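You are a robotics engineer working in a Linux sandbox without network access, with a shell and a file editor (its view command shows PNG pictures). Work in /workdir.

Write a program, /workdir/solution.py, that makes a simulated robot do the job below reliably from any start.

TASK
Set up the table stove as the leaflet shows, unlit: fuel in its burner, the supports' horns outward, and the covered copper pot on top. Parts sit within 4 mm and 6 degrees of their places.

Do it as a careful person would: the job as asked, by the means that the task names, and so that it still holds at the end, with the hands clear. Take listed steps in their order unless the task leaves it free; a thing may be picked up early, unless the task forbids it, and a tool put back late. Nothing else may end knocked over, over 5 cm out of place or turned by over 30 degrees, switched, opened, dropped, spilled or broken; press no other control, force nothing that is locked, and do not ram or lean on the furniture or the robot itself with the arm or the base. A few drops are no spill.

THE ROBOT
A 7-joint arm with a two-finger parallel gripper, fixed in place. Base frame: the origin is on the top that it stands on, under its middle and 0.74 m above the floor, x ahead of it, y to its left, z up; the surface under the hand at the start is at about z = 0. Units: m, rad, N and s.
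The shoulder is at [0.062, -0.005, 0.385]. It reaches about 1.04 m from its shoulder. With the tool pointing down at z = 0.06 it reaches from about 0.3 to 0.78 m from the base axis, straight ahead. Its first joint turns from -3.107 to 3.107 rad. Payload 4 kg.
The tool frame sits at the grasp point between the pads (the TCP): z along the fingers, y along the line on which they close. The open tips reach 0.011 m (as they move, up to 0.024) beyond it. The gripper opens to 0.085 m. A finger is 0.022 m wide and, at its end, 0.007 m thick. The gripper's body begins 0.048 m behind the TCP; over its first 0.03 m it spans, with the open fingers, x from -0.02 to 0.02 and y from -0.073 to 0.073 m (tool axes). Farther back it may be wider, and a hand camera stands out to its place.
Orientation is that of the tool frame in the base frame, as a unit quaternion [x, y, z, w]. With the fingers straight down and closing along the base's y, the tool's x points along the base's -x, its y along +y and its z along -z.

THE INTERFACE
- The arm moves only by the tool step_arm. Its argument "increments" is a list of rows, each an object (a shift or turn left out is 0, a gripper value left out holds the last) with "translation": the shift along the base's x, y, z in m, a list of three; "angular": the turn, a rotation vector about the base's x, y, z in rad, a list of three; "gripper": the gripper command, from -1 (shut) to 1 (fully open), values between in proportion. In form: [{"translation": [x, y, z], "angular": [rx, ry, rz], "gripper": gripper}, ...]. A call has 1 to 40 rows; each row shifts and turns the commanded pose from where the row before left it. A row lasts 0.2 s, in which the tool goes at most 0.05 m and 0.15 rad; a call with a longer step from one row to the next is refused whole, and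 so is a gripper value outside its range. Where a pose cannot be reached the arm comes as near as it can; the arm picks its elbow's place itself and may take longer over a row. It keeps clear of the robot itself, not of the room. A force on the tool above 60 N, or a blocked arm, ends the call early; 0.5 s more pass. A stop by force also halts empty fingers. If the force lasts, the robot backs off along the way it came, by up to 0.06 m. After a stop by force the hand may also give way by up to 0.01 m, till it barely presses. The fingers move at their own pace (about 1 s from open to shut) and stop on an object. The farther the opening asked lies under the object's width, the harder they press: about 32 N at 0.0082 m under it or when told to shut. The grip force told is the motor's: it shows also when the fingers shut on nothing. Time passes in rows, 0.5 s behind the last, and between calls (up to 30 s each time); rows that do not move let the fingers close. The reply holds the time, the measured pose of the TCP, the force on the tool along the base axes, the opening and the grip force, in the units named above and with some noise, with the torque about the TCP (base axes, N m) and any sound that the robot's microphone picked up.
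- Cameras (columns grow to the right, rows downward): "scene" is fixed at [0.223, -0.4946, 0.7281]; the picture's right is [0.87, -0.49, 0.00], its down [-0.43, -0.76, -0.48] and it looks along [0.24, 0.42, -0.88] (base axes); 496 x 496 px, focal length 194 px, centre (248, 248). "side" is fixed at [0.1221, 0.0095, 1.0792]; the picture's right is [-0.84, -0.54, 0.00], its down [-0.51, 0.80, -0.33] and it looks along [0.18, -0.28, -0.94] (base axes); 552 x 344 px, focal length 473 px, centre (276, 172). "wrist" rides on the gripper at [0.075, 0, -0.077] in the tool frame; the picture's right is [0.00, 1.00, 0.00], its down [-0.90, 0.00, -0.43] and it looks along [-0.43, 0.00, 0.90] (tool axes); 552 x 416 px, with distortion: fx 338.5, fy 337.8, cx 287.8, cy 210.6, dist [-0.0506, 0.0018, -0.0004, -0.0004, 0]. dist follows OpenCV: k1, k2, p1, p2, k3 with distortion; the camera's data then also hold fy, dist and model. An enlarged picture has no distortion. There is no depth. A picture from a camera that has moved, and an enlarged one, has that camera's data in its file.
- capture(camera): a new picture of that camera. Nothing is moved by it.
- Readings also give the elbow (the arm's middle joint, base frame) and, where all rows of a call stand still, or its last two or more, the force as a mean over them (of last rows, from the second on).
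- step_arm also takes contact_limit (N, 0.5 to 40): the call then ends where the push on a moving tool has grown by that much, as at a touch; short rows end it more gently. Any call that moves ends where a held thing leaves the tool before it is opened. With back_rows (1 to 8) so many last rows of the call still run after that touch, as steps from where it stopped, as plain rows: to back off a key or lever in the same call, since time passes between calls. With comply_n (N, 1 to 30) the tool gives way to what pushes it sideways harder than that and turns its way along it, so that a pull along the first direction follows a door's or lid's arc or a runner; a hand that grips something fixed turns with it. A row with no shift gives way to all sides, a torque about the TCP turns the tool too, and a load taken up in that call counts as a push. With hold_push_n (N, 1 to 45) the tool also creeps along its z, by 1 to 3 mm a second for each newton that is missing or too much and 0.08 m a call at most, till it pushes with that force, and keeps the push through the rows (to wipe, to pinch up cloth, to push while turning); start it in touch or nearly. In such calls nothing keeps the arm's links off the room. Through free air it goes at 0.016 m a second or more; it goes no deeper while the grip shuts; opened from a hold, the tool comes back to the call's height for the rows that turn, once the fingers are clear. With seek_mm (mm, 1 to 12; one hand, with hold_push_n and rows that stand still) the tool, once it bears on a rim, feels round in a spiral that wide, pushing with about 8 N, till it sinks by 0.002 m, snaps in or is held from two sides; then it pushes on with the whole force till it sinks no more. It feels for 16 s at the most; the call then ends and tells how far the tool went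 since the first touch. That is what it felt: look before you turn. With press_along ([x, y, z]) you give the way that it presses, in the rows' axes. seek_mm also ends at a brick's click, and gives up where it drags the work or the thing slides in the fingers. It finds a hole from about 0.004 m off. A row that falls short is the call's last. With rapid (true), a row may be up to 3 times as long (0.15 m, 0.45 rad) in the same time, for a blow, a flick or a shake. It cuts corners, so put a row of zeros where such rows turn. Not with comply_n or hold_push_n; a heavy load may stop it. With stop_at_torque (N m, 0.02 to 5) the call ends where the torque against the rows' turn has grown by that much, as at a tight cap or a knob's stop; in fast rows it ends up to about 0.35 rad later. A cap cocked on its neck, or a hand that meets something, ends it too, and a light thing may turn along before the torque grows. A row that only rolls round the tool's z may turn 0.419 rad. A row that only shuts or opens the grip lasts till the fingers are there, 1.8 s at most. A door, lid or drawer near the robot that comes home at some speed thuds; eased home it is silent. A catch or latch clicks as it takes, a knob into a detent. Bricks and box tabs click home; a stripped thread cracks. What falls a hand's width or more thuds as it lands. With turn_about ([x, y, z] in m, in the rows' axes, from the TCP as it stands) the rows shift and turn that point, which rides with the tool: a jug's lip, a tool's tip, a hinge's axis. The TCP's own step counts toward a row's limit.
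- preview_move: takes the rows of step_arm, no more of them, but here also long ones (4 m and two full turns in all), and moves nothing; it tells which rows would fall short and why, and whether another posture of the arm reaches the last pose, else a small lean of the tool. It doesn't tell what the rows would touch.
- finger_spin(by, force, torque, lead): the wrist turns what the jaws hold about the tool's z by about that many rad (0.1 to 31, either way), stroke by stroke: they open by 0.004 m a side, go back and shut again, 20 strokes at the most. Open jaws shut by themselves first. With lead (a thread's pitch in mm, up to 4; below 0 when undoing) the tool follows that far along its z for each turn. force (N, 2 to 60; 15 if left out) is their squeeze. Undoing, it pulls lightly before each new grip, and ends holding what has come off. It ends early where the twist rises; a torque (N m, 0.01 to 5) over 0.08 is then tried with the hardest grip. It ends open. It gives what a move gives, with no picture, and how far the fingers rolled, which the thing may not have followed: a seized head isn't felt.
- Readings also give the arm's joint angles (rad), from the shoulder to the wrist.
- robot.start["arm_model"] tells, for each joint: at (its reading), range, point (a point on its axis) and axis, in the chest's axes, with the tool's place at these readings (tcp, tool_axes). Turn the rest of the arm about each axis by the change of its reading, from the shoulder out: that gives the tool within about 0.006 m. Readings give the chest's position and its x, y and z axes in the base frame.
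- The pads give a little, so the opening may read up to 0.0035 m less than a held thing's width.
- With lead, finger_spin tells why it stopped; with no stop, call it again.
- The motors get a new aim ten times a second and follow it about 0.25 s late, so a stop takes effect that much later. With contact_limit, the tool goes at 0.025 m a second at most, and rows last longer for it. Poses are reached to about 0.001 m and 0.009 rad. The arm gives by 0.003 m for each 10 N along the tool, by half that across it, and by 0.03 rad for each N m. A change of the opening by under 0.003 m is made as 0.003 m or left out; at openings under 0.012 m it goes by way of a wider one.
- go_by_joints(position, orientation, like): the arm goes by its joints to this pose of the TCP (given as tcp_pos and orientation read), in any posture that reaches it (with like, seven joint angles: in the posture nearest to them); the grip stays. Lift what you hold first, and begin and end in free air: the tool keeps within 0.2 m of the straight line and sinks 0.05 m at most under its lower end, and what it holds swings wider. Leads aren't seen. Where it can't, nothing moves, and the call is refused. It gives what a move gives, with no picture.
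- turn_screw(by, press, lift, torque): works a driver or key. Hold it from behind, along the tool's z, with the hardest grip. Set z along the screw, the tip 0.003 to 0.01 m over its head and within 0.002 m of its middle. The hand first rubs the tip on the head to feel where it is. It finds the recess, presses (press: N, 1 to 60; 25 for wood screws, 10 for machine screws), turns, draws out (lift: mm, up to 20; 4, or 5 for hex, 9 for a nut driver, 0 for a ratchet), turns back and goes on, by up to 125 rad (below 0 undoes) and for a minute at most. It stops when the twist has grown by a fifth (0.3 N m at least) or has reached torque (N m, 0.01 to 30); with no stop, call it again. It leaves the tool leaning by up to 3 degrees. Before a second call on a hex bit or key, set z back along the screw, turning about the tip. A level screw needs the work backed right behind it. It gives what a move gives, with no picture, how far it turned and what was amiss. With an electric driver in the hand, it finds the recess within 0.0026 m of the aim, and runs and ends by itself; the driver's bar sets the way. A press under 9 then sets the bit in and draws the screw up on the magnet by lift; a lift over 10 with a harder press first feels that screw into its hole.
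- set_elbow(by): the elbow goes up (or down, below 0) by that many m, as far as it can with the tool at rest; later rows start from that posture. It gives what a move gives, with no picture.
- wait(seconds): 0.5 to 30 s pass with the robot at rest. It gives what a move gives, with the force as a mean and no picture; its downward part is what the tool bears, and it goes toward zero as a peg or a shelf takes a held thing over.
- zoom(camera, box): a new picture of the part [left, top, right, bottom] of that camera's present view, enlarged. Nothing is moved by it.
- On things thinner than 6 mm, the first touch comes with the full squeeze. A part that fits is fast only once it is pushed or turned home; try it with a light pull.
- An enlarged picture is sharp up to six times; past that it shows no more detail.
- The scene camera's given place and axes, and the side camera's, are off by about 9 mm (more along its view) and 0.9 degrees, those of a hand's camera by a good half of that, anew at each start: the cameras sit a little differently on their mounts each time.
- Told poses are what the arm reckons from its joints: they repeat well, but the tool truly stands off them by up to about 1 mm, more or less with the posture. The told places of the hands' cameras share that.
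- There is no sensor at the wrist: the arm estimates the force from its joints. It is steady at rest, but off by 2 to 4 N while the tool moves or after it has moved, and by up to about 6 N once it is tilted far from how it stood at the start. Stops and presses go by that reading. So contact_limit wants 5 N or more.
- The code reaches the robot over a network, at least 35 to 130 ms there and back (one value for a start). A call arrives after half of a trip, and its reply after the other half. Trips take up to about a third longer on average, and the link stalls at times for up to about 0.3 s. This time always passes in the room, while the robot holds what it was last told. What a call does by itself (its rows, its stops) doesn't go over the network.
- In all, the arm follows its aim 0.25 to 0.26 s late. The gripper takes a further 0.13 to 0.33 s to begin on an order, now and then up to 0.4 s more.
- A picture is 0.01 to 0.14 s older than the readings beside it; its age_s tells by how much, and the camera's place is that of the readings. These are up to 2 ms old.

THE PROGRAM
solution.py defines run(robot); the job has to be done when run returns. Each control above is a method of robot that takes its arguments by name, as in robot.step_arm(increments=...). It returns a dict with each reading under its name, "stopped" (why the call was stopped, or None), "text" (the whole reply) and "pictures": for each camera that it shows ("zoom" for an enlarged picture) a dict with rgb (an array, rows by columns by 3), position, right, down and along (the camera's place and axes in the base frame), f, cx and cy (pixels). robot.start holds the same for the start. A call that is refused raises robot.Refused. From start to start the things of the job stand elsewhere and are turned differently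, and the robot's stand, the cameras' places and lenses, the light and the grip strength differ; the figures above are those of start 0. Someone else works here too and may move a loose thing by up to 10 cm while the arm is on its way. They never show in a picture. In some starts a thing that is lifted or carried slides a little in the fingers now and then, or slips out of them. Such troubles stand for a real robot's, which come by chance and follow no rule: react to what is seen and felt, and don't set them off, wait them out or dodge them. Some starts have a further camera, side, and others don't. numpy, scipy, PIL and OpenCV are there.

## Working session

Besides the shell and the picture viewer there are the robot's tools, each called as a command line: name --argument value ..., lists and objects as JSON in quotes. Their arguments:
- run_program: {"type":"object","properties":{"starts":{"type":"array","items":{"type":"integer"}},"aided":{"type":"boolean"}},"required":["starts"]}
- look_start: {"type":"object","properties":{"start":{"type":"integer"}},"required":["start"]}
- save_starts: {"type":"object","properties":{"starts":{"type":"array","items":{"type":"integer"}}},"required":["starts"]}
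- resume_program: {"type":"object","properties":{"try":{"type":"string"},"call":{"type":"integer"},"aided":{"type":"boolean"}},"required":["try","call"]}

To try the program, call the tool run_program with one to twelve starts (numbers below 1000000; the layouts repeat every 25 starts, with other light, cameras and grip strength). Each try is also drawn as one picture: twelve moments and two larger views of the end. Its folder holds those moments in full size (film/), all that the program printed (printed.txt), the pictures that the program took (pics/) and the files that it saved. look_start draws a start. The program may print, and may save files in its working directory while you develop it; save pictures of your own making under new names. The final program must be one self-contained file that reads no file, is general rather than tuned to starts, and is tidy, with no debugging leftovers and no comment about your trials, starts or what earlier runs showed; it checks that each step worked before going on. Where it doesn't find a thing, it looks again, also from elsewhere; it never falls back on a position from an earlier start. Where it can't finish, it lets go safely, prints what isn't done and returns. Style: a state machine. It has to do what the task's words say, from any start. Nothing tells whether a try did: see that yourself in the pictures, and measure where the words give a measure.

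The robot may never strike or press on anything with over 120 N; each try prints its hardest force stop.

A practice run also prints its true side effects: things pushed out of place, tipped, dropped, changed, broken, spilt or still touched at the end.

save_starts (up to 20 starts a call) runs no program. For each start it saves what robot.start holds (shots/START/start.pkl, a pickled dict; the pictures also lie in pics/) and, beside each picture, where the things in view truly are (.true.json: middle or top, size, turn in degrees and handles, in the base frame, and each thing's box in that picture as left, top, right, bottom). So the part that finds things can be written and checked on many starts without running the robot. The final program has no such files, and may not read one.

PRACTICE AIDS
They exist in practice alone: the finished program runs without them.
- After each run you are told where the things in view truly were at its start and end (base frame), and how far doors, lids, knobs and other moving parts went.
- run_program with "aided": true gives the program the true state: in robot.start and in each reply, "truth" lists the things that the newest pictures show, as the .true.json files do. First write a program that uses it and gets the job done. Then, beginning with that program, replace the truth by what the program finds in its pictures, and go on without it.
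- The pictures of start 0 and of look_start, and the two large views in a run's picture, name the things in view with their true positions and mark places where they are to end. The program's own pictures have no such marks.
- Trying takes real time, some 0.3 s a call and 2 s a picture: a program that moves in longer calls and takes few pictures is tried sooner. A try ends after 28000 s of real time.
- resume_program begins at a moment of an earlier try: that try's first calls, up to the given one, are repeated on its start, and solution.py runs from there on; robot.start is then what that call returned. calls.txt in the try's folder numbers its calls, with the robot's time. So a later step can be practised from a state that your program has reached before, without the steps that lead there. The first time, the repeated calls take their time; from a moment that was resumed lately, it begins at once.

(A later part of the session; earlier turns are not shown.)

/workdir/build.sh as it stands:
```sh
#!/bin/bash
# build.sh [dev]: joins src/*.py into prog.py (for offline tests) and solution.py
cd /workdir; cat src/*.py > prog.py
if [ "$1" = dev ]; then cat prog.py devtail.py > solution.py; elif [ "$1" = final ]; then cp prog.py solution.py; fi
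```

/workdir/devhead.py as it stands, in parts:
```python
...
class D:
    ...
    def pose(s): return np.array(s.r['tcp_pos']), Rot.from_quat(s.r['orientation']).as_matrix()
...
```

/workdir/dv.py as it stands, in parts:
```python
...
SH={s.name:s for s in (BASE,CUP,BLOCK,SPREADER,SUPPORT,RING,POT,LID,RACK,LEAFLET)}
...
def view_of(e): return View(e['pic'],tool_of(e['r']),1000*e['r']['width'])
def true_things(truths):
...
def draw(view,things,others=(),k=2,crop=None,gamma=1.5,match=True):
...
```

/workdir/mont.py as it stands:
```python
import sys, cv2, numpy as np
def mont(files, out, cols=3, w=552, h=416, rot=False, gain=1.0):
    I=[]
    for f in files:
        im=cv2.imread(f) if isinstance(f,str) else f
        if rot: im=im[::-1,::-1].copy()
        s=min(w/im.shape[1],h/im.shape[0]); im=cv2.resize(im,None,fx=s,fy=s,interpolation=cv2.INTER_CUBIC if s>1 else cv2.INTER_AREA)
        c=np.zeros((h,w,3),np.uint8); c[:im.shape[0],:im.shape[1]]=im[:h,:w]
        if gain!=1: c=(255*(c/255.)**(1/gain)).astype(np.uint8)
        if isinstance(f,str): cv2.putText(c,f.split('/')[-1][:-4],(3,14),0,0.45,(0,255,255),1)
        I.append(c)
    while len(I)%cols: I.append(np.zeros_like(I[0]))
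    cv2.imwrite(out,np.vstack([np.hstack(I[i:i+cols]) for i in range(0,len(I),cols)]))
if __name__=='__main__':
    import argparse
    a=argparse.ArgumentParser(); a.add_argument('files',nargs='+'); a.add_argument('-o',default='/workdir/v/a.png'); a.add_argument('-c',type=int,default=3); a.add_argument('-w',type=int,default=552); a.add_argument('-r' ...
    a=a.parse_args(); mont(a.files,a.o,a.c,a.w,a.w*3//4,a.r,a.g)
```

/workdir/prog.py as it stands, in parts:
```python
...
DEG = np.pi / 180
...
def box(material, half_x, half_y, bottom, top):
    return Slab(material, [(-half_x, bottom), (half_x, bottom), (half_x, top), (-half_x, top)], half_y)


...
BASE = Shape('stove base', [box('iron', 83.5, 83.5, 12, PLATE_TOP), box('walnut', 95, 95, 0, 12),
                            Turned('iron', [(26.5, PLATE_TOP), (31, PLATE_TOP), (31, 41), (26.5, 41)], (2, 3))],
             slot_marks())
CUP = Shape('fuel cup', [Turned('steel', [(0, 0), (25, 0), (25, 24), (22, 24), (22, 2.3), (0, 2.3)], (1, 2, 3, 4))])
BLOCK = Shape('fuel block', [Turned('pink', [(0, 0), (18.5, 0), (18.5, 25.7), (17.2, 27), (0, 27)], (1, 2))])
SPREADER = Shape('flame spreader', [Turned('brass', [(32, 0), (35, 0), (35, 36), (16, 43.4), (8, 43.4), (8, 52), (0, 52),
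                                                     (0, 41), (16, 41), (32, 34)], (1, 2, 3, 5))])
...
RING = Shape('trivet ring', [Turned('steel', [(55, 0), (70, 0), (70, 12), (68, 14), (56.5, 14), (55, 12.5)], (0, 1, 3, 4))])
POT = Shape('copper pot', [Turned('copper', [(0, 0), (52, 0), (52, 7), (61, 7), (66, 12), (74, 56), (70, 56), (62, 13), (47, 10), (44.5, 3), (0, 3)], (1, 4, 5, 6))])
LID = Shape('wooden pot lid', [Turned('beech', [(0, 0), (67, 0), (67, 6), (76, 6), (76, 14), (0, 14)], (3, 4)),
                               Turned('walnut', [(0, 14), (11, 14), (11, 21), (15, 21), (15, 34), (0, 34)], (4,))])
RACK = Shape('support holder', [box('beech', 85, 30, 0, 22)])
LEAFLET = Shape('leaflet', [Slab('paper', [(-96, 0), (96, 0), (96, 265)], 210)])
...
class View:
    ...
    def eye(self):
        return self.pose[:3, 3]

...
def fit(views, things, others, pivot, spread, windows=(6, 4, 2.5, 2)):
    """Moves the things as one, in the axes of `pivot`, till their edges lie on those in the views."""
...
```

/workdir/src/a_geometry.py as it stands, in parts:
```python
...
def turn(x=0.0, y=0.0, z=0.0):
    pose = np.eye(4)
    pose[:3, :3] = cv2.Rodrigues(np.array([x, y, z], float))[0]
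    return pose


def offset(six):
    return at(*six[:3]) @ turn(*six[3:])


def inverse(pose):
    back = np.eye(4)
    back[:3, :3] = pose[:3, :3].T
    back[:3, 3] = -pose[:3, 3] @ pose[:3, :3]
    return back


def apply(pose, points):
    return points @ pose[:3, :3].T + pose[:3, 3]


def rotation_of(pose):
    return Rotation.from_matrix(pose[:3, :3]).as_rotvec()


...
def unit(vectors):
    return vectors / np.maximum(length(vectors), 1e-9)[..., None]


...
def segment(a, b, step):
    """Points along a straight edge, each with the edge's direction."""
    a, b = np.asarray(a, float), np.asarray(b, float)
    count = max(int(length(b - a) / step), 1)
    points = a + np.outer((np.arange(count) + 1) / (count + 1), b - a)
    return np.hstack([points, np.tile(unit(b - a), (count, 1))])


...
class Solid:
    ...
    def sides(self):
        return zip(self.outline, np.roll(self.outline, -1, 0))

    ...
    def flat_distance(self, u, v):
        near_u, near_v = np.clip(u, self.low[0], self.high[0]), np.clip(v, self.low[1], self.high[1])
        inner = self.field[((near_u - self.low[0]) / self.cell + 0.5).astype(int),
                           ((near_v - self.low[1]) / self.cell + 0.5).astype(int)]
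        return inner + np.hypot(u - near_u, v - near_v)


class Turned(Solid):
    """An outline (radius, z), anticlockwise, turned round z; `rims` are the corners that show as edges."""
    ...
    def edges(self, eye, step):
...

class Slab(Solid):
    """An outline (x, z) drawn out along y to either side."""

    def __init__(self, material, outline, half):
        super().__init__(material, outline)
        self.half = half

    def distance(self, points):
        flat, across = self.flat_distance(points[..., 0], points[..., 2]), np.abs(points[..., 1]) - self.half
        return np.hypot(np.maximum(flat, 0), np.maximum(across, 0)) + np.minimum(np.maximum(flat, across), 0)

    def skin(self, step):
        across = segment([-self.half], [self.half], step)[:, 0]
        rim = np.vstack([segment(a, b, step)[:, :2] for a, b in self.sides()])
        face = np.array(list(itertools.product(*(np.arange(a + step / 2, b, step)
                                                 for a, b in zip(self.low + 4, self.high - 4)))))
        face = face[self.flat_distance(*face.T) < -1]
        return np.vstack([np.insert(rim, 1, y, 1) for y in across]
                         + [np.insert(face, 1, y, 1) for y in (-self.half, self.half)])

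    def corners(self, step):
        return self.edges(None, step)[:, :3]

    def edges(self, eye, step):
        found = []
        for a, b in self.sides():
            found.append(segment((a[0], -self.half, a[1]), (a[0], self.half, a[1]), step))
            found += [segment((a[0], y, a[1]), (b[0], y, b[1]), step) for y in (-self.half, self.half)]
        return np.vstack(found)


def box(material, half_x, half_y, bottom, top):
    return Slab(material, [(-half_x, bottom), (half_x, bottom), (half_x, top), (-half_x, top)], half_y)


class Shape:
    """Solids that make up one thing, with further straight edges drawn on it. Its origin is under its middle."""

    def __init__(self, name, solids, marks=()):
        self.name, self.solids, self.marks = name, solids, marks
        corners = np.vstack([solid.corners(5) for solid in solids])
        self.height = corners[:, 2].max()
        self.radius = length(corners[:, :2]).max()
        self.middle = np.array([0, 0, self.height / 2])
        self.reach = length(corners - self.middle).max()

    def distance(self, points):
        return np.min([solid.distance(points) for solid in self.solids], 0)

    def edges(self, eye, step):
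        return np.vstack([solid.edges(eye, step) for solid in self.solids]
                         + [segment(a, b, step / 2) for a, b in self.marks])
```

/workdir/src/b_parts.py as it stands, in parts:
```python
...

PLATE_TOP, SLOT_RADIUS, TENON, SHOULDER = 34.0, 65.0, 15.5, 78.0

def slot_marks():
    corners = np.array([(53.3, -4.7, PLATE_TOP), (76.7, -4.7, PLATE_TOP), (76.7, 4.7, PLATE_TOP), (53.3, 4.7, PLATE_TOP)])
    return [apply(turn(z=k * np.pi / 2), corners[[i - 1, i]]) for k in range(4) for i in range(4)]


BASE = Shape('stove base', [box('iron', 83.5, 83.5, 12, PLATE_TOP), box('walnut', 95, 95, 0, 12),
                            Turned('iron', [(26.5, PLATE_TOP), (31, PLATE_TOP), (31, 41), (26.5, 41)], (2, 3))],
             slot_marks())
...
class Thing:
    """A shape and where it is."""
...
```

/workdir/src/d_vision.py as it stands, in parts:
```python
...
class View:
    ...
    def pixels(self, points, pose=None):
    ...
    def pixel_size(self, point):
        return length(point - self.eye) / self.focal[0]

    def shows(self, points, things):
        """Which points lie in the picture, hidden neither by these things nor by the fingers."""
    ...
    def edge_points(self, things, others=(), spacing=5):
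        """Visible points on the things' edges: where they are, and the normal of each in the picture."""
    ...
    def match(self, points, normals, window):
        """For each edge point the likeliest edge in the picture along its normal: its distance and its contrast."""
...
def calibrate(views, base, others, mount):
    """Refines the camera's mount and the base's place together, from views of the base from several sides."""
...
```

View /workdir/v/a.png

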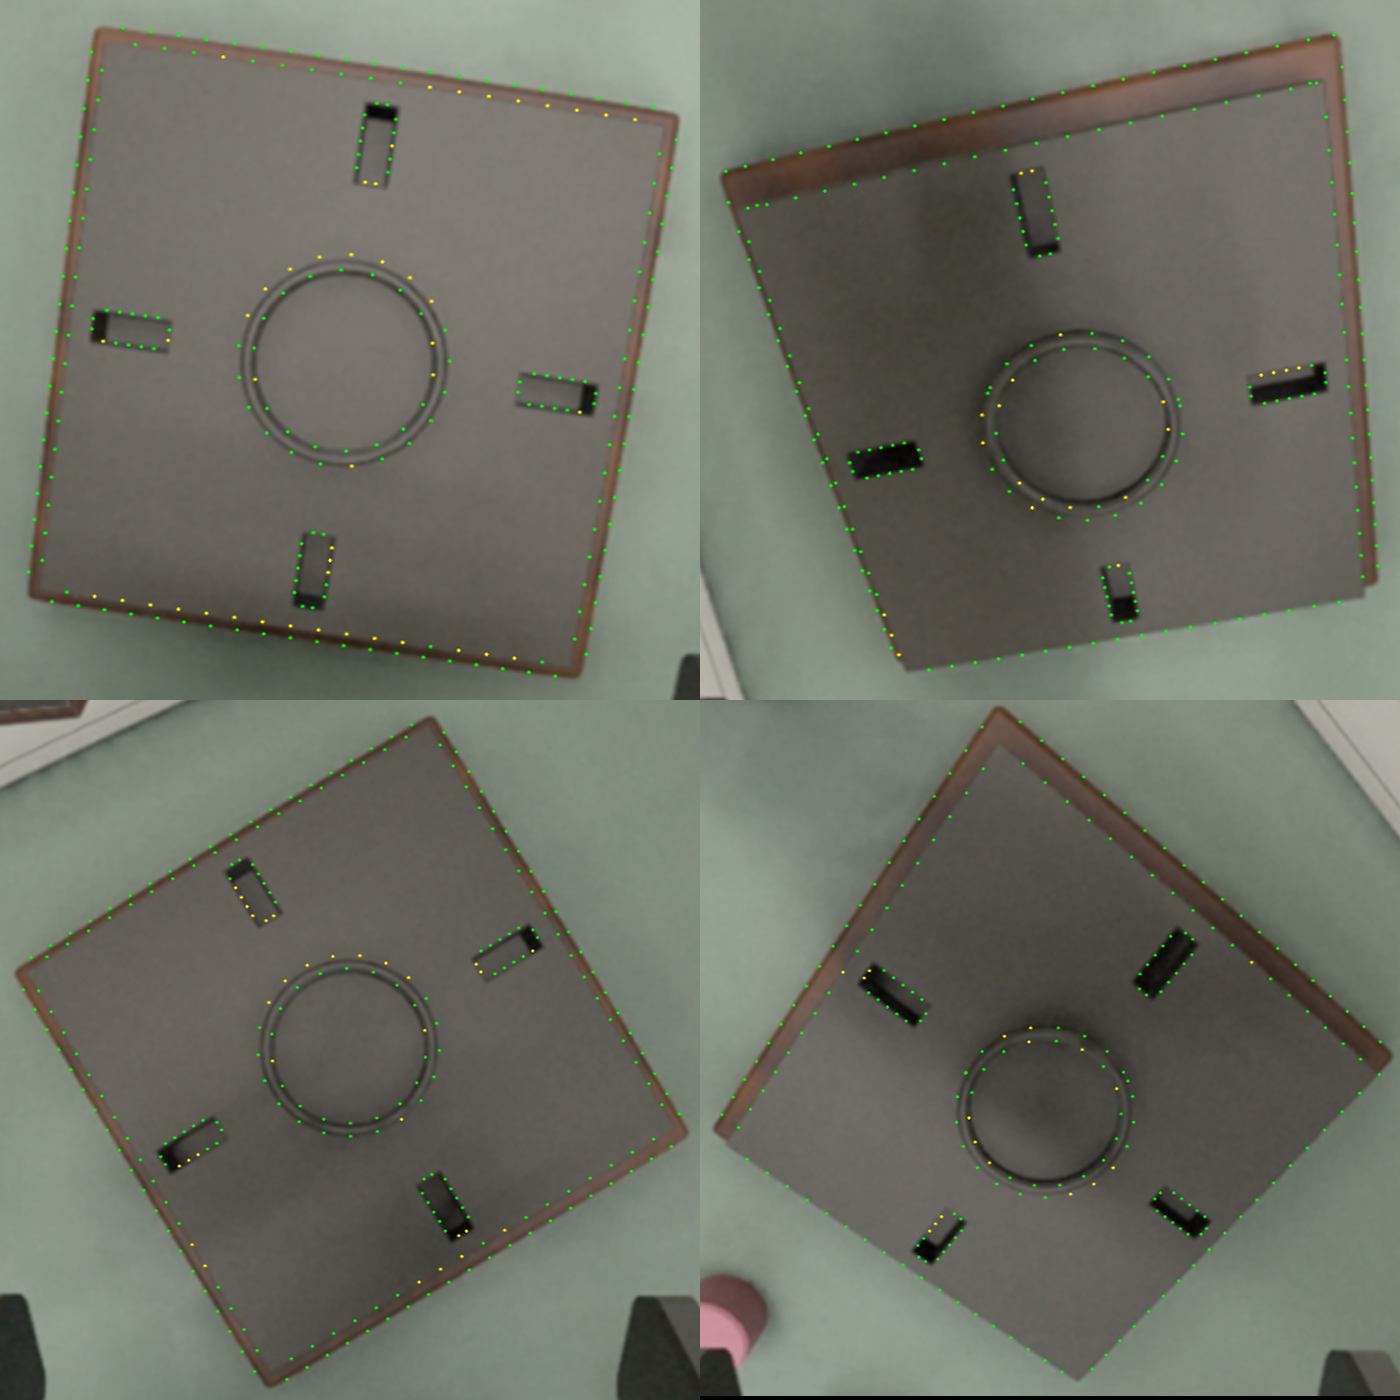

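```bash
cd /workdir; cat > dims.py <<'E'
from dv import *
def tracked(view,build,p,pose,others,window,spacing=3):
    s=build(p); t=Thing(s,pose); eye=apply(inverse(pose),view.eye); step=spacing*view.pixel_size(t.middle)*max(1,s.radius/60)
    E=s.edges(eye,step); J=np.stack([(b.edges(eye,step)[:,:3]-E[:,:3])/1e-5 for b in build.d],2)
    P=apply(pose,E[:,:3]); ok=view.shows(P,[t,*others]); P=P[ok]; D=E[ok,3:]@pose[:3,:3].T
    N=unit(view.pixels(P+D)-view.pixels(P))[:,::-1]*[1,-1]; a,c=view.match(P,N,window)
    return E[ok,:3],J[ok],N,view.pixels(P)+a[:,None]*N,np.clip(c/2-.5,0,1)
def refine(build,p,sig,groups,windows=(3,2.5,2,2,2),msig=(5,5,15,.01,.01,.01),psig=(10,10,0,0,0,.1)):
    "groups: dict(views,pose,mount,others)"
    p=np.array(p,float); sig=np.array(sig,float); n=len(p)
    for W in windows:
        build.d=[build(p+1e-5*np.eye(n)[k]) for k in range(n)]; S=build(p)
        def b2(q): return S
        b2.d=build.d
        H=np.diag(1/sig**2); g=np.zeros(n); keep=[]; allr=[]
        for G in groups:
            F=[tracked(v,b2,p,G['pose'],G.get('others',[]),W) for v in G['views']]
            def res(x):
                return np.concatenate([((v.pixels(apply(G['pose']@offset(x[6:12]),E+J@x[12:]),v.told@G['mount']@offset(x[:6]))-Q)*N).sum(1) for v,(E,J,N,Q,w) in zip(G['views'],F)])
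            x=np.zeros(12+n); r=res(x); A=np.stack([(res(x+1e-5*e)-r)/1e-5 for e in np.eye(12+n)],1)
            w=np.concatenate([f[4] for f in F])/(1+(r/(W/3))**2)**2
            h=A.T@(A*w[:,None]); b=A.T@(r*w); h[:12,:12]+=np.diag(1/np.maximum(np.r_[G.get('msig',msig),G.get('psig',psig)],1e-6)**2)
            K=np.linalg.inv(h[:12,:12]); H+=h[12:,12:]-h[12:,:12]@K@h[:12,12:]; g+=b[12:]-h[12:,:12]@K@b[:12]; keep.append((K,h,b)); allr.append(r)
        d=-np.linalg.solve(H,g); p+=d
        for G,(K,h,b) in zip(groups,keep):
            x=-K@(b[:12]+h[:12,12:]@d); G['mount']=G['mount']@offset(x[:6]); G['pose']=G['pose']@offset(x[6:])
            for v in G['views']: v.pose=v.told@G['mount']
    print(p,'\n+-',np.sqrt(np.diag(np.linalg.inv(H))),'med',np.median(abs(np.concatenate(allr))).round(3))
    return p
E
cat > t.py <<'E'
from dims import *
cal=pickle.load(open('cal.pkl','rb'))
def build(p):
    zt,h,zw,hw,r0,r1,w,ri,ro,zs=p
    c=np.array([(r0,-w,zt),(r1,-w,zt),(r1,w,zt),(r0,w,zt)])
    return Shape('b',[box('iron',h,h,zw,zt),box('w',hw,hw,0,zw),Turned('i',[(ri,zt),(ro,zt),(ro,zs),(ri,zs)],(2,3))],[apply(turn(z=k*np.pi/2),c[[i-1,i]]) for k in range(4) for i in range(4)])
G=[]
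for s in range(25,37):
    L=pickle.load(open(f'runs/010_start{s}/log.pkl','rb'))
    V=[view_of(e) for e in L if e['tag'] in('base','survey')]
    for v in V: v.pose=v.told@cal[s][0]
    T=true_things([e.get('truth') for e in L]); b=[t for t in T if t.shape is BASE][0]
    G.append(dict(views=V,pose=cal[s][1],mount=cal[s][0],true=b.pose))
p=refine(build,[34.01,83.51,12.01,95.01,53.3,76.7,4.7,26.5,31,41.02],[3]*10,G,windows=(3,2.5,2,2,2,2,2,2))
for g in G: print(g['mount'][:3,3],rotation_of(g['mount'])/DEG,(g['pose']-g['true'])[:2,3])
pickle.dump({s:(g['mount'],g['pose']) for s,g in zip(range(25,37),G)},open('cal.pkl','wb'))
E
time python3 t.py
```

```text
[32.44 83.53 10.29 94.96 52.95 76.86  5.02 27.46 30.94 38.11] 
+- [0.07 0.03 0.1  0.03 0.04 0.04 0.02 0.03 0.03 0.12] med 0.239
[ 2.62 -3.05 -7.18] [ 0.35 -0.74 -0.33] [-0.9   1.38]
[ 1.14 -1.05 -2.47] [ 0.41 -0.15  0.28] [-0.06 -0.25]
[-0.57  0.92 -9.12] [-0.02 -0.05  0.56] [-0.7   0.41]
[ 2.28 -0.88  2.66] [ 0.16 -0.01 -0.25] [0.45 1.7 ]
[ 6.1  -4.29 -6.76] [-0.34  0.16  0.23] [-0.43 -1.51]
[-0.78 -1.31  0.07] [ 0.25 -0.   -0.66] [-0.47  1.84]
[4.57 2.28 0.48] [-0.27 -0.46  0.22] [ 1.16 -0.85]
[-4.53  0.34 12.13] [ 0.07 -0.33 -0.18] [-0.34  0.85]
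[ 2.2   0.51 -6.37] [ 0.54 -0.26  0.1 ] [0.32 1.28]
[ 1.23  0.2  -0.48] [ 0.35  0.52 -0.1 ] [-0.54  0.74]
[-1.57  4.74  2.99] [-0.02  0.27 -0.03] [-0.49 -0.7 ]
[ 3.74 -4.91  9.01] [ 0.17 -0.59  0.05] [-1.35 -1.33]
real	0m22.321s
user	0m30.925s
sys	0m0.469s
```

```bash
cd /workdir; python3 - <<'E'
import re
s=open('src/b_parts.py').read()
s=s.replace("PLATE_TOP, SLOT_RADIUS, TENON, SHOULDER = 34.0,","PLATE_TOP, SLOT_RADIUS, TENON, SHOULDER = 32.5,")
s=s.replace("(53.3, -4.7, PLATE_TOP), (76.7, -4.7, PLATE_TOP), (76.7, 4.7, PLATE_TOP), (53.3, 4.7, PLATE_TOP)","(53, -5, PLATE_TOP), (77, -5, PLATE_TOP), (77, 5, PLATE_TOP), (53, 5, PLATE_TOP)")
s=s.replace("box('iron', 83.5, 83.5, 12, PLATE_TOP), box('walnut', 95, 95, 0, 12)","box('iron', 83.5, 83.5, 10.3, PLATE_TOP), box('walnut', 95, 95, 0, 10.3)")
s=s.replace("[(26.5, PLATE_TOP), (31, PLATE_TOP), (31, 41), (26.5, 41)]","[(27.4, PLATE_TOP), (31, PLATE_TOP), (31, 38.5), (27.4, 38.5)]")
open('src/b_parts.py','w').write(s)
E
./build.sh; cat > t.py <<'E'
from dv import *
cal=pickle.load(open('cal.pkl','rb'))
L=pickle.load(open('runs/007_start2/log.pkl','rb')); print([e['tag'] for e in L])
T=true_things([e.get('truth') for e in L]); b=[t for t in T if t.shape is BASE][0]
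V=[view_of(e) for e in L if e['tag'] in('base','basez_full')]
x=np.load('cal2.npy'); m=offset(np.r_[x[:3]*1000,x[3:6]])
for v in V: v.pose=v.told@m
m=calibrate(V,b,[],m); print(m[:3,3],rotation_of(m)/DEG); cal[2]=m,b.pose; pickle.dump(cal,open('cal.pkl','wb'))
L=pickle.load(open('runs/008_start2/log.pkl','rb')); print([e['tag'] for e in L])
ims=[]
for e in L:
    if e['tag'] in SH or any(e['tag']==k for k in('cup','block','spreader','ring','lid','pot')):
        v=view_of(e); v.pose=v.told@m; T=true_things([e['truth']])
        t=[t for t in T if t.shape.name==e['tag']][0]; p0=t.pose
        fit([v],[t],[o for o in T if o is not t],t.pose,[3,3,0,0,0,0]); print(e['tag'],(t.pose-p0)[:3,3])
        ims.append(draw(v,[t],k=3,crop=20))
mont(ims,'v/a.png',6,330,330)
E
python3 t.py
```

```text
['hand_1', 'fing1', 'hand_0.2', 'fing0.2', 'hand_-0.4', 'fing-0.4', 'hand_-0.8', 'fing-0.8', 'base', 'base', 'base', 'base', 'base', 'base', 'basez_full', 'basez', 'basez_full', 'basez', 'rack', 'rack', 'rack', 'held', 'held', 'rackz_full', 'rackz', 'sup', 'sup']
[-3.17  0.69 18.89] [0.32 0.13 0.31]
['cup', 'cup', 'cup', 'block', 'block', 'block', 'spreader', 'spreader', 'spreader', 'ring', 'ring', 'ring', 'lid', 'lid', 'lid', 'pot', 'pot', 'pot', 'lidheld', 'lidside', 'sprheld', 'sprside', 'sprunder', 'potpre', 'potgrip', 'potheld', 'potheld', 'potside', 'potheld']Traceback (most recent call last):
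  File "/workdir/t.py", line 14, in <module>
    t=[t for t in T if t.shape.name==e['tag']][0]; p0=t.pose
      ~~~~~~~~~~~~~~~~~~~~~~~~~~~~~~~~~~~~~~~~^^^
IndexError: list index out of range
```

```bash
cd /workdir; cat > t.py <<'E'
from dv import *
cal=pickle.load(open('cal.pkl','rb')); m=cal[2][0]
L=pickle.load(open('runs/008_start2/log.pkl','rb'))
ims=[]; K=dict(cup=CUP,block=BLOCK,spreader=SPREADER,ring=RING,lid=LID,pot=POT)
for e in L:
    if e['tag'] in K:
        v=view_of(e); v.pose=v.told@m; T=true_things([e['truth']])
        t=[t for t in T if t.shape is K[e['tag']]][0]; p0=t.pose
        fit([v],[t],[o for o in T if o is not t],t.pose,[3,3,0,0,0,0]); print(e['tag'],(t.pose-p0)[:3,3])
        ims.append(draw(v,[t],k=3,crop=20))
mont(ims[:9],'v/a.png',3,420,420); mont(ims[9:],'v/b.png',3,520,520)
E
python3 t.py
```

```text
cup [-0.36  0.45  0.  ]
cup [-0.71  0.19  0.  ]
cup [0.11 1.05 0.  ]
block [0.43 0.4  0.  ]
block [-0.7   0.02  0.  ]
block [0.58 0.66 0.  ]
spreader [0.16 1.05 0.  ]
spreader [0.23 0.58 0.  ]
spreader [-0.03  1.56  0.  ]
ring [-0.13  1.5   0.  ]
ring [0.05 0.61 0.  ]
ring [-0.24  1.41  0.  ]
lid [1.28 0.26 0.  ]
lid [ 1.26 -0.    0.  ]
lid [ 0.06 -0.45  0.  ]
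pot [0.24 0.66 0.  ]
pot [-0.14  0.76  0.  ]
pot [-0.01  0.65  0.  ]
```

View /workdir/v/a.png

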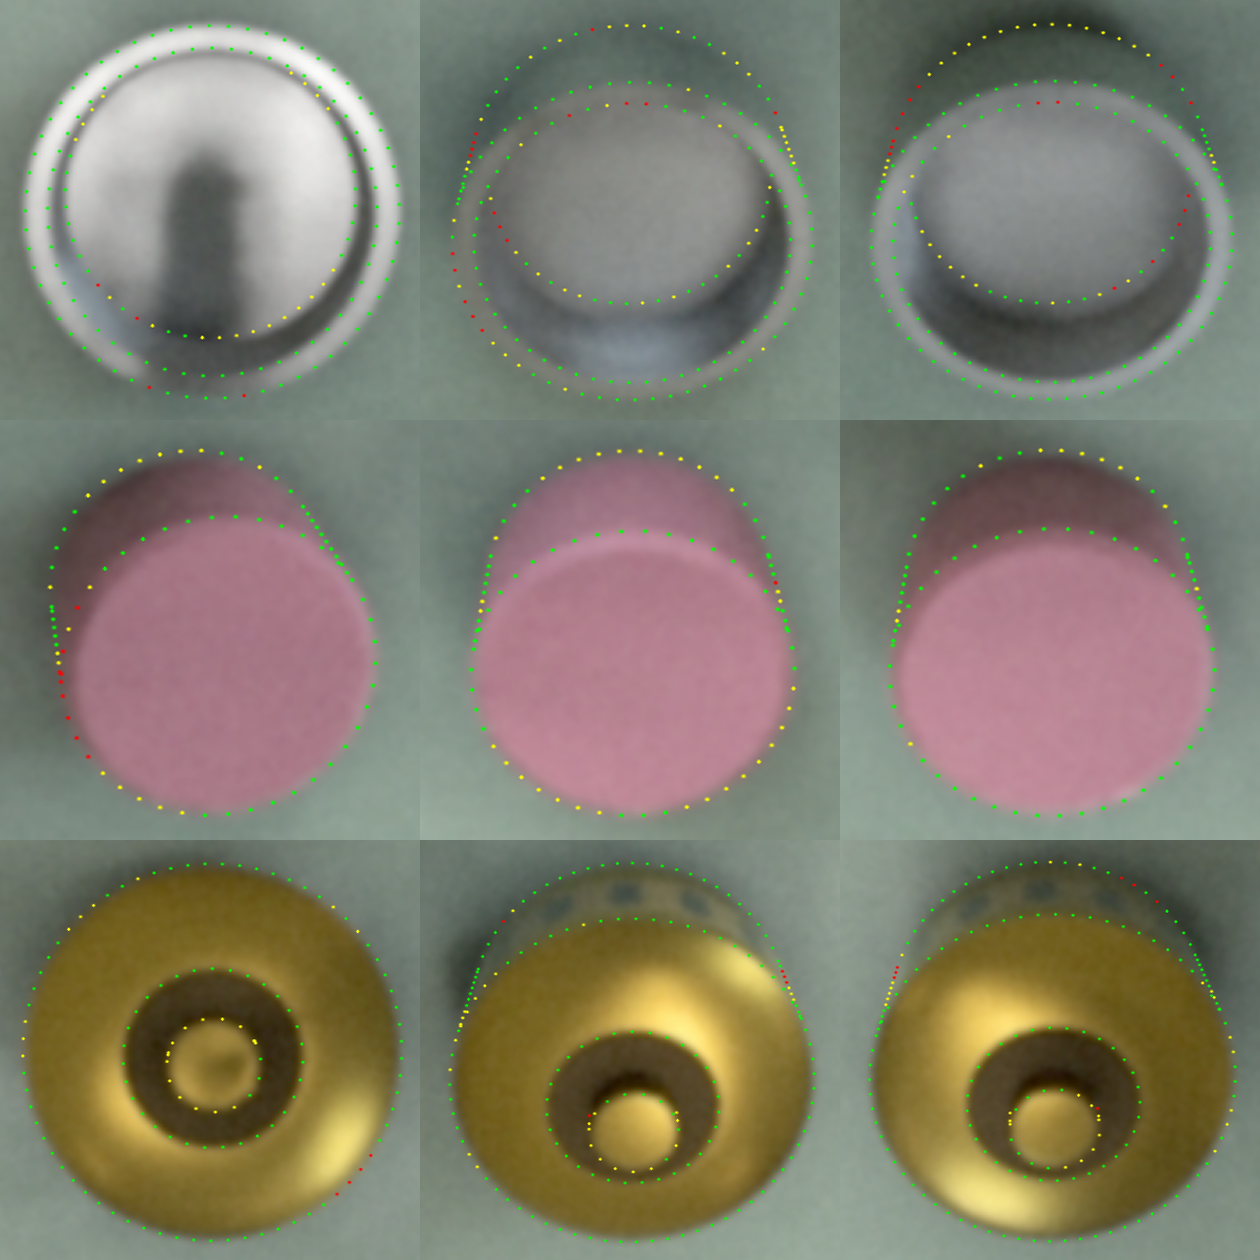

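View /workdir/v/b.png

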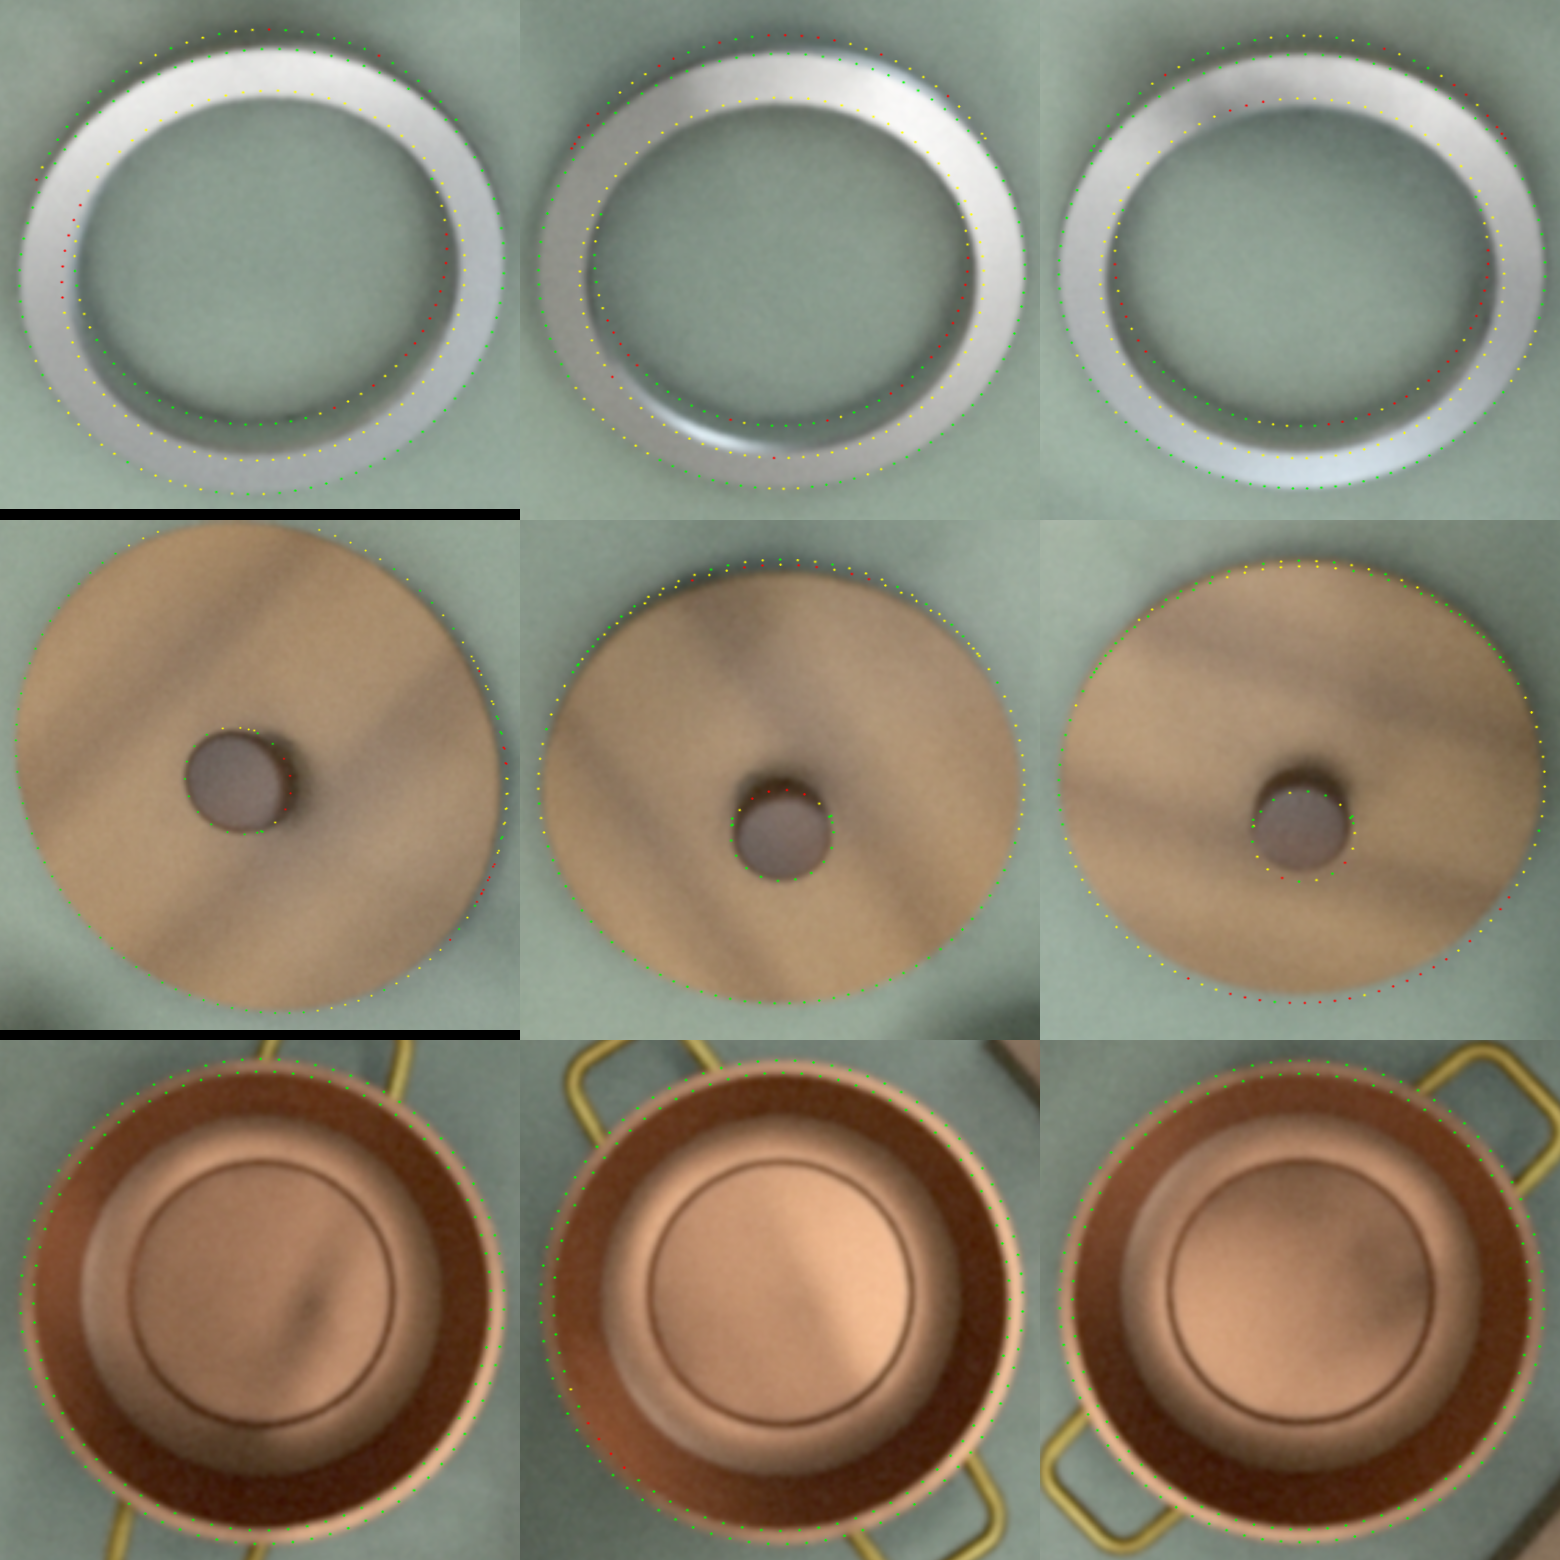

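```bash
cd /workdir; cat >> dv.py <<'E'
def dataset():
    "start -> (views, true things), with calibrated mounts"
    cal=pickle.load(open('cal.pkl','rb')); D={}
    for s in cal:
        f=f'runs/010_start{s}/log.pkl' if s>2 else 'runs/008_start2/log.pkl'
        L=pickle.load(open(f,'rb')); L=[e for e in L if e['tag'] in('base','survey','cup','block','spreader','ring','lid','pot')]
        V=[]
        for e in L:
            v=view_of(e); v.pose=v.told@cal[s][0]; v.tag=e['tag']; v.mount=cal[s][0]; v.truth=true_things([e['truth']]); V.append(v)
        T=true_things([e['truth'] for e in L])
        for t in T:
            if t.shape is BASE: t.pose=cal[s][1]
        D[s]=V,T
    return D
E
cat > t.py <<'E'
from dims import *
D=dataset()
def groups(shape):
    G=[]
    for s,(V,T) in D.items():
        for t in T:
            if t.shape is shape:
                o=[x for x in T if x is not t and x.shape is not LEAFLET]
                vs=[v for v in V if len(v.edge_points([t],o)[0])>15]
                if vs and (s>2 or sum(x.shape is shape for x in T)==1): G.append(dict(views=vs,pose=t.pose,mount=vs[0].mount,others=o,true=t.pose))
    return G
def go(shape,build,p,sig=None,yaw=0):
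    G=groups(shape); print(shape.name,len(G),sum(len(g['views']) for g in G))
    p=np.array(p,float)+np.arange(len(p))*0.0013+0.001
    refine(build,p,sig or [2]*len(p),G,windows=(3,2.5,2,2,2),msig=[0]*6,psig=(2,2,0,0,0,yaw))
    print('rms',np.sqrt(np.mean([((g['pose']-g['true'])[:2,3])**2 for g in G])))
go(CUP,lambda p:Shape('',[Turned('',[(0,0),(p[0],0),(p[0],p[2]),(p[1],p[2]),(p[1],2.3),(0,2.3)],(2,3))]),[25,22,24])
go(BLOCK,lambda p:Shape('',[Turned('',[(0,0),(p[0],p[1]),(p[0],p[2]),(17.2,27),(0,27)],(1,2))]),[18.5,1,25.7])
go(SPREADER,lambda p:Shape('',[Turned('',[(32,0),(p[0],0),(p[0],p[1]),(p[2],p[3]),(p[4],p[3]),(p[4],p[5]),(0,p[5]),(0,41),(16,41),(32,33)],(1,2,3,5))]),[35,36,16,43.4,7.6,52])
go(RING,lambda p:Shape('',[Turned('',[(53.5,0),(70,0),(70,11),(p[0],p[1]),(p[2],p[3]),(53.5,11)],(3,4))]),[68,14,55.5,14])
go(LID,lambda p:Shape('',[Turned('',[(0,0),(67,0),(67,6),(p[0],p[5]),(p[0],p[1]),(p[0]-1.5,p[1]+1.5),(0,p[1]+1.5)],(3,4)),Turned('',[(0,14),(11,14),(11,21),(p[2],p[4]),(p[2],p[3]),(0,p[3])],(3,4))]),[75,12.5,15,33,22,6.5])
go(POT,lambda p:Shape('',[Turned('',[(0,0),(52,0),(52,7),(61,7),(66,12),(p[0],p[1]),(p[2],p[1]),(p[3],p[4]),(p[5],p[6]),(44.5,3),(0,3)],(5,6,7,8))]),[74,56,70,62,15,47,10])
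go(RACK,lambda p:Shape('',[box('',p[0],p[1],0,p[2])]),[85,30,22],yaw=0.02)
E
time python3 t.py
```

```text
fuel cup 13 88
[25.07 22.   22.77] 
+- [0.02 0.02 0.06] med 0.295
rms 0.796123197192398
fuel block 13 71
[18.27 -0.37 23.84] 
+- [0.03 0.12 0.1 ] med 0.319
rms 0.9584628064103189
flame spreader 13 79
[34.94 34.8  16.15 42.    7.37 50.75] 
+- [0.02 0.06 0.03 0.08 0.04 0.12] med 0.306
rms 0.8712833100343197
trivet ring 13 87
[67.89 12.71 55.18 12.74] 
+- [0.02 0.06 0.03 0.07] med 0.172
rms 0.8503825735146299
wooden pot lid 13 40
[75.33 11.86 14.75 30.77 19.2  10.56] 
+- [0.03 0.09 0.09 0.3  0.46 0.26] med 0.321
rms 1.100789259871907
copper pot 13 61
[74.1  54.66 70.21 62.28 15.84 47.9  10.57] 
+- [0.03 0.08 0.03 0.06 0.19 0.05 0.16] med 0.22
rms 0.9781716444325264
support holder 13 67
[84.88 29.88 21.04] 
+- [0.09 0.03 0.09] med 0.23
rms 1.0762011705574794
real	0m29.963s
user	0m29.614s
sys	0m0.375s
```

```bash
cd /workdir; python3 - <<'E'
s=open('src/a_geometry.py').read()
a=s.index('class Slab'); b=s.index('class Shape')
s=s[:a]+'''class Slab(Solid):
    """An outline (x, z) drawn out along y, between the two ends."""

    def __init__(self, material, outline, ends):
        super().__init__(material, outline)
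        self.ends = ends

    def distance(self, points):
        flat = self.flat_distance(points[..., 0], points[..., 2])
        across = np.maximum(self.ends[0] - points[..., 1], points[..., 1] - self.ends[1])
        return np.hypot(np.maximum(flat, 0), np.maximum(across, 0)) + np.minimum(np.maximum(flat, across), 0)

    def skin(self, step):
        rim = np.vstack([segment(a, b, step)[:, :2] for a, b in self.sides()])
        face = np.array(list(itertools.product(*(segment([a], [b], step)[:, 0]
                                                 for a, b in zip(self.outline.min(0), self.outline.max(0))))))
        face = face[self.flat_distance(*face.T) < -1]
        return np.vstack([np.insert(rim, 1, y, 1) for y in segment(self.ends[:1], self.ends[1:], step)[:, 0]]
                         + [np.insert(face, 1, y, 1) for y in self.ends])

    def corners(self, step):
        return np.vstack([self.edges(None, step)[:, :3]] + [np.insert(self.outline, 1, y, 1) for y in self.ends])

    def edges(self, eye, step):
        found = []
        for a, b in self.sides():
            found.append(segment(*(np.insert(a, 1, y) for y in self.ends), step))
            found += [segment(np.insert(a, 1, y), np.insert(b, 1, y), step) for y in self.ends]
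        return np.vstack(found)


def box(material, x, y, z):
    return Slab(material, [(x[0], z[0]), (x[1], z[0]), (x[1], z[1]), (x[0], z[1])], y)


'''+s[b:]
open('src/a_geometry.py','w').write(s)
E
cat > src/b_parts.py <<'E'


# ---------------------------------------------------------------- the kit

PLATE_TOP, SLOT_RADIUS, TENON, SHOULDER = 33.8, 65.0, 15.5, 78.0


def slot_marks():
    corners = np.array([(53, -5, PLATE_TOP), (77, -5, PLATE_TOP), (77, 5, PLATE_TOP), (53, 5, PLATE_TOP)])
    return [apply(turn(z=k * np.pi / 2), corners[[i - 1, i]]) for k in range(4) for i in range(4)]


def pot_handles():
    wires = [((71, 101), (19.5, 24.5)), ((71, 101), (-24.5, -19.5)), ((98.5, 103.5), (-22, 22))]
    return [box('brass', sorted(side * np.array(x)), y, (46, 49)) for x, y in wires for side in (-1, 1)]


BASE = Shape('stove base', [
    box('iron', (-83.5, 83.5), (-83.5, 83.5), (11.6, PLATE_TOP)),
    box('walnut', (-95, 95), (-95, 95), (1.3, 11.6)),
    Turned('iron', [(27.4, PLATE_TOP), (31, PLATE_TOP), (31, 39.6), (27.4, 39.6)], (2, 3))], slot_marks())
CUP = Shape('fuel cup', [
    Turned('steel', [(0, 0), (25, 0), (25, 24), (22, 24), (22, 2.3), (0, 2.3)], (1, 2, 3))])
BLOCK = Shape('fuel block', [
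    Turned('pink', [(0, 0), (17.3, 0), (18.3, 1), (18.3, 25.3), (17.2, 27), (0, 27)], (2, 3))])
SPREADER = Shape('flame spreader', [
    Turned('brass', [(32, 0), (35, 0), (35, 36), (16.1, 43.3), (7.4, 43.3), (7.4, 52), (0, 52), (0, 41), (16, 41),
                     (32, 34)], (1, 2, 3, 5))])
SUPPORT = Shape('pot support', [
    Slab('iron', [(-11, 0), (11, 0), (11, TENON), (16, TENON), (16, 88), (9.5, 88), (5.5, 84), (5.5, SHOULDER),
                  (-16, SHOULDER), (-16, TENON), (-11, TENON)], (-4, 4))])
RING = Shape('trivet ring', [
    Turned('steel', [(54, 0), (70, 0), (70, 12), (67.9, 14), (55.2, 14), (54, 12.8)], (3, 4))])
POT = Shape('copper pot', [
    Turned('copper', [(0, 0), (52, 0), (52, 7), (61, 7), (66, 12), (74.1, 56), (70.2, 56), (62.3, 17.1), (47.9, 11.8),
                      (44.5, 3), (0, 3)], (5, 6, 7, 8)),
    *pot_handles()])
LID = Shape('wooden pot lid', [
    Turned('beech', [(0, 0), (67, 0), (67, 6), (75.3, 6), (75.3, 13.2), (74, 14), (0, 14)], (4,)),
    Turned('walnut', [(0, 14), (11, 14), (11, 20.5), (14.8, 20.5), (14.8, 32.2), (13, 34), (0, 34)], (4,))])
RACK = Shape('support holder', [box('beech', (-85, 85), (-30, 30), (0, 22))])
LEAFLET = Shape('leaflet', [Slab('paper', [(-96, 0), (96, 0), (96, 265)], (-210, 210))])


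class Thing:
    """A shape and where it is."""

    def __init__(self, shape, pose=None):
        self.shape, self.pose = shape, pose

    @property
    def middle(self):
        return apply(self.pose, self.shape.middle)

    def distance(self, points):
        return self.shape.distance(apply(inverse(self.pose), points))
E
./build.sh; cat > t.py <<'E'
from dims import *
cal=pickle.load(open('cal.pkl','rb')); D=dataset()
for s,(V,T) in D.items():
    if s==2:
        L=pickle.load(open('runs/007_start2/log.pkl','rb')); V=[view_of(e) for e in L if e['tag'] in('base','basez_full')]
        for v in V: v.pose=v.told@cal[s][0]
    b=Thing(BASE,cal[s][1]); m=calibrate(V,b,[],cal[s][0]); m=calibrate(V,b,[],m); print(s,m[:3,3],rotation_of(m)/DEG); cal[s]=m,b.pose
pickle.dump(cal,open('cal.pkl','wb'))
D=dataset(); ims=[]
for s in (25,27,30):
    V,T=D[s]; lf=[t for t in T if t.shape is LEAFLET]; v=V[2]
    ims.append(draw(v,T,k=2))
L=pickle.load(open('runs/007_start2/log.pkl','rb')); im2=[]
for e in L:
    if e['tag'] in('rack','sup'):
        v=view_of(e); v.pose=v.told@cal[2][0]; T=true_things([e['truth']]); S=[t for t in T if t.shape in(SUPPORT,RACK)]
        if e['tag']=='rack': print(fit([v],S,[],S[0].pose,[2,2,0,0,0,.02])[:3,3]); im2.append(draw(v,S,k=3,crop=10,gamma=2))
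mont(ims[:2]+im2[:2],'v/a.png',2,900,700)
E
python3 t.py
```

```text
25 [ 2.59 -2.58 -8.38] [ 0.4  -0.74 -0.3 ]
26 [ 1.12 -0.54 -3.76] [ 0.46 -0.15  0.28]
27 [ -0.62   1.36 -10.5 ] [ 0.01 -0.04  0.55]
28 [ 2.29 -0.41  1.31] [ 0.2  -0.01 -0.26]
29 [ 6.15 -3.85 -7.95] [-0.31  0.16  0.23]
30 [-0.87 -0.54 -1.13] [ 0.32  0.   -0.65]
31 [ 4.77  2.52 -0.74] [-0.28 -0.51  0.37]
32 [-4.68  0.78 10.83] [ 0.1  -0.31 -0.17]
33 [ 2.21  1.04 -7.79] [ 0.58 -0.26  0.1 ]
34 [ 1.26  0.97 -1.78] [ 0.42  0.52 -0.09]
35 [-1.52  5.3   1.67] [ 0.03  0.27 -0.03]
36 [ 3.58 -4.45  7.57] [ 0.21 -0.57  0.04]
2 [-3.18  1.12 17.58] [0.36 0.14 0.4 ]
[-0.99 -1.95  0.  ]
[-2.52 -3.99  0.  ]
[-1.   -0.47  0.  ]
```

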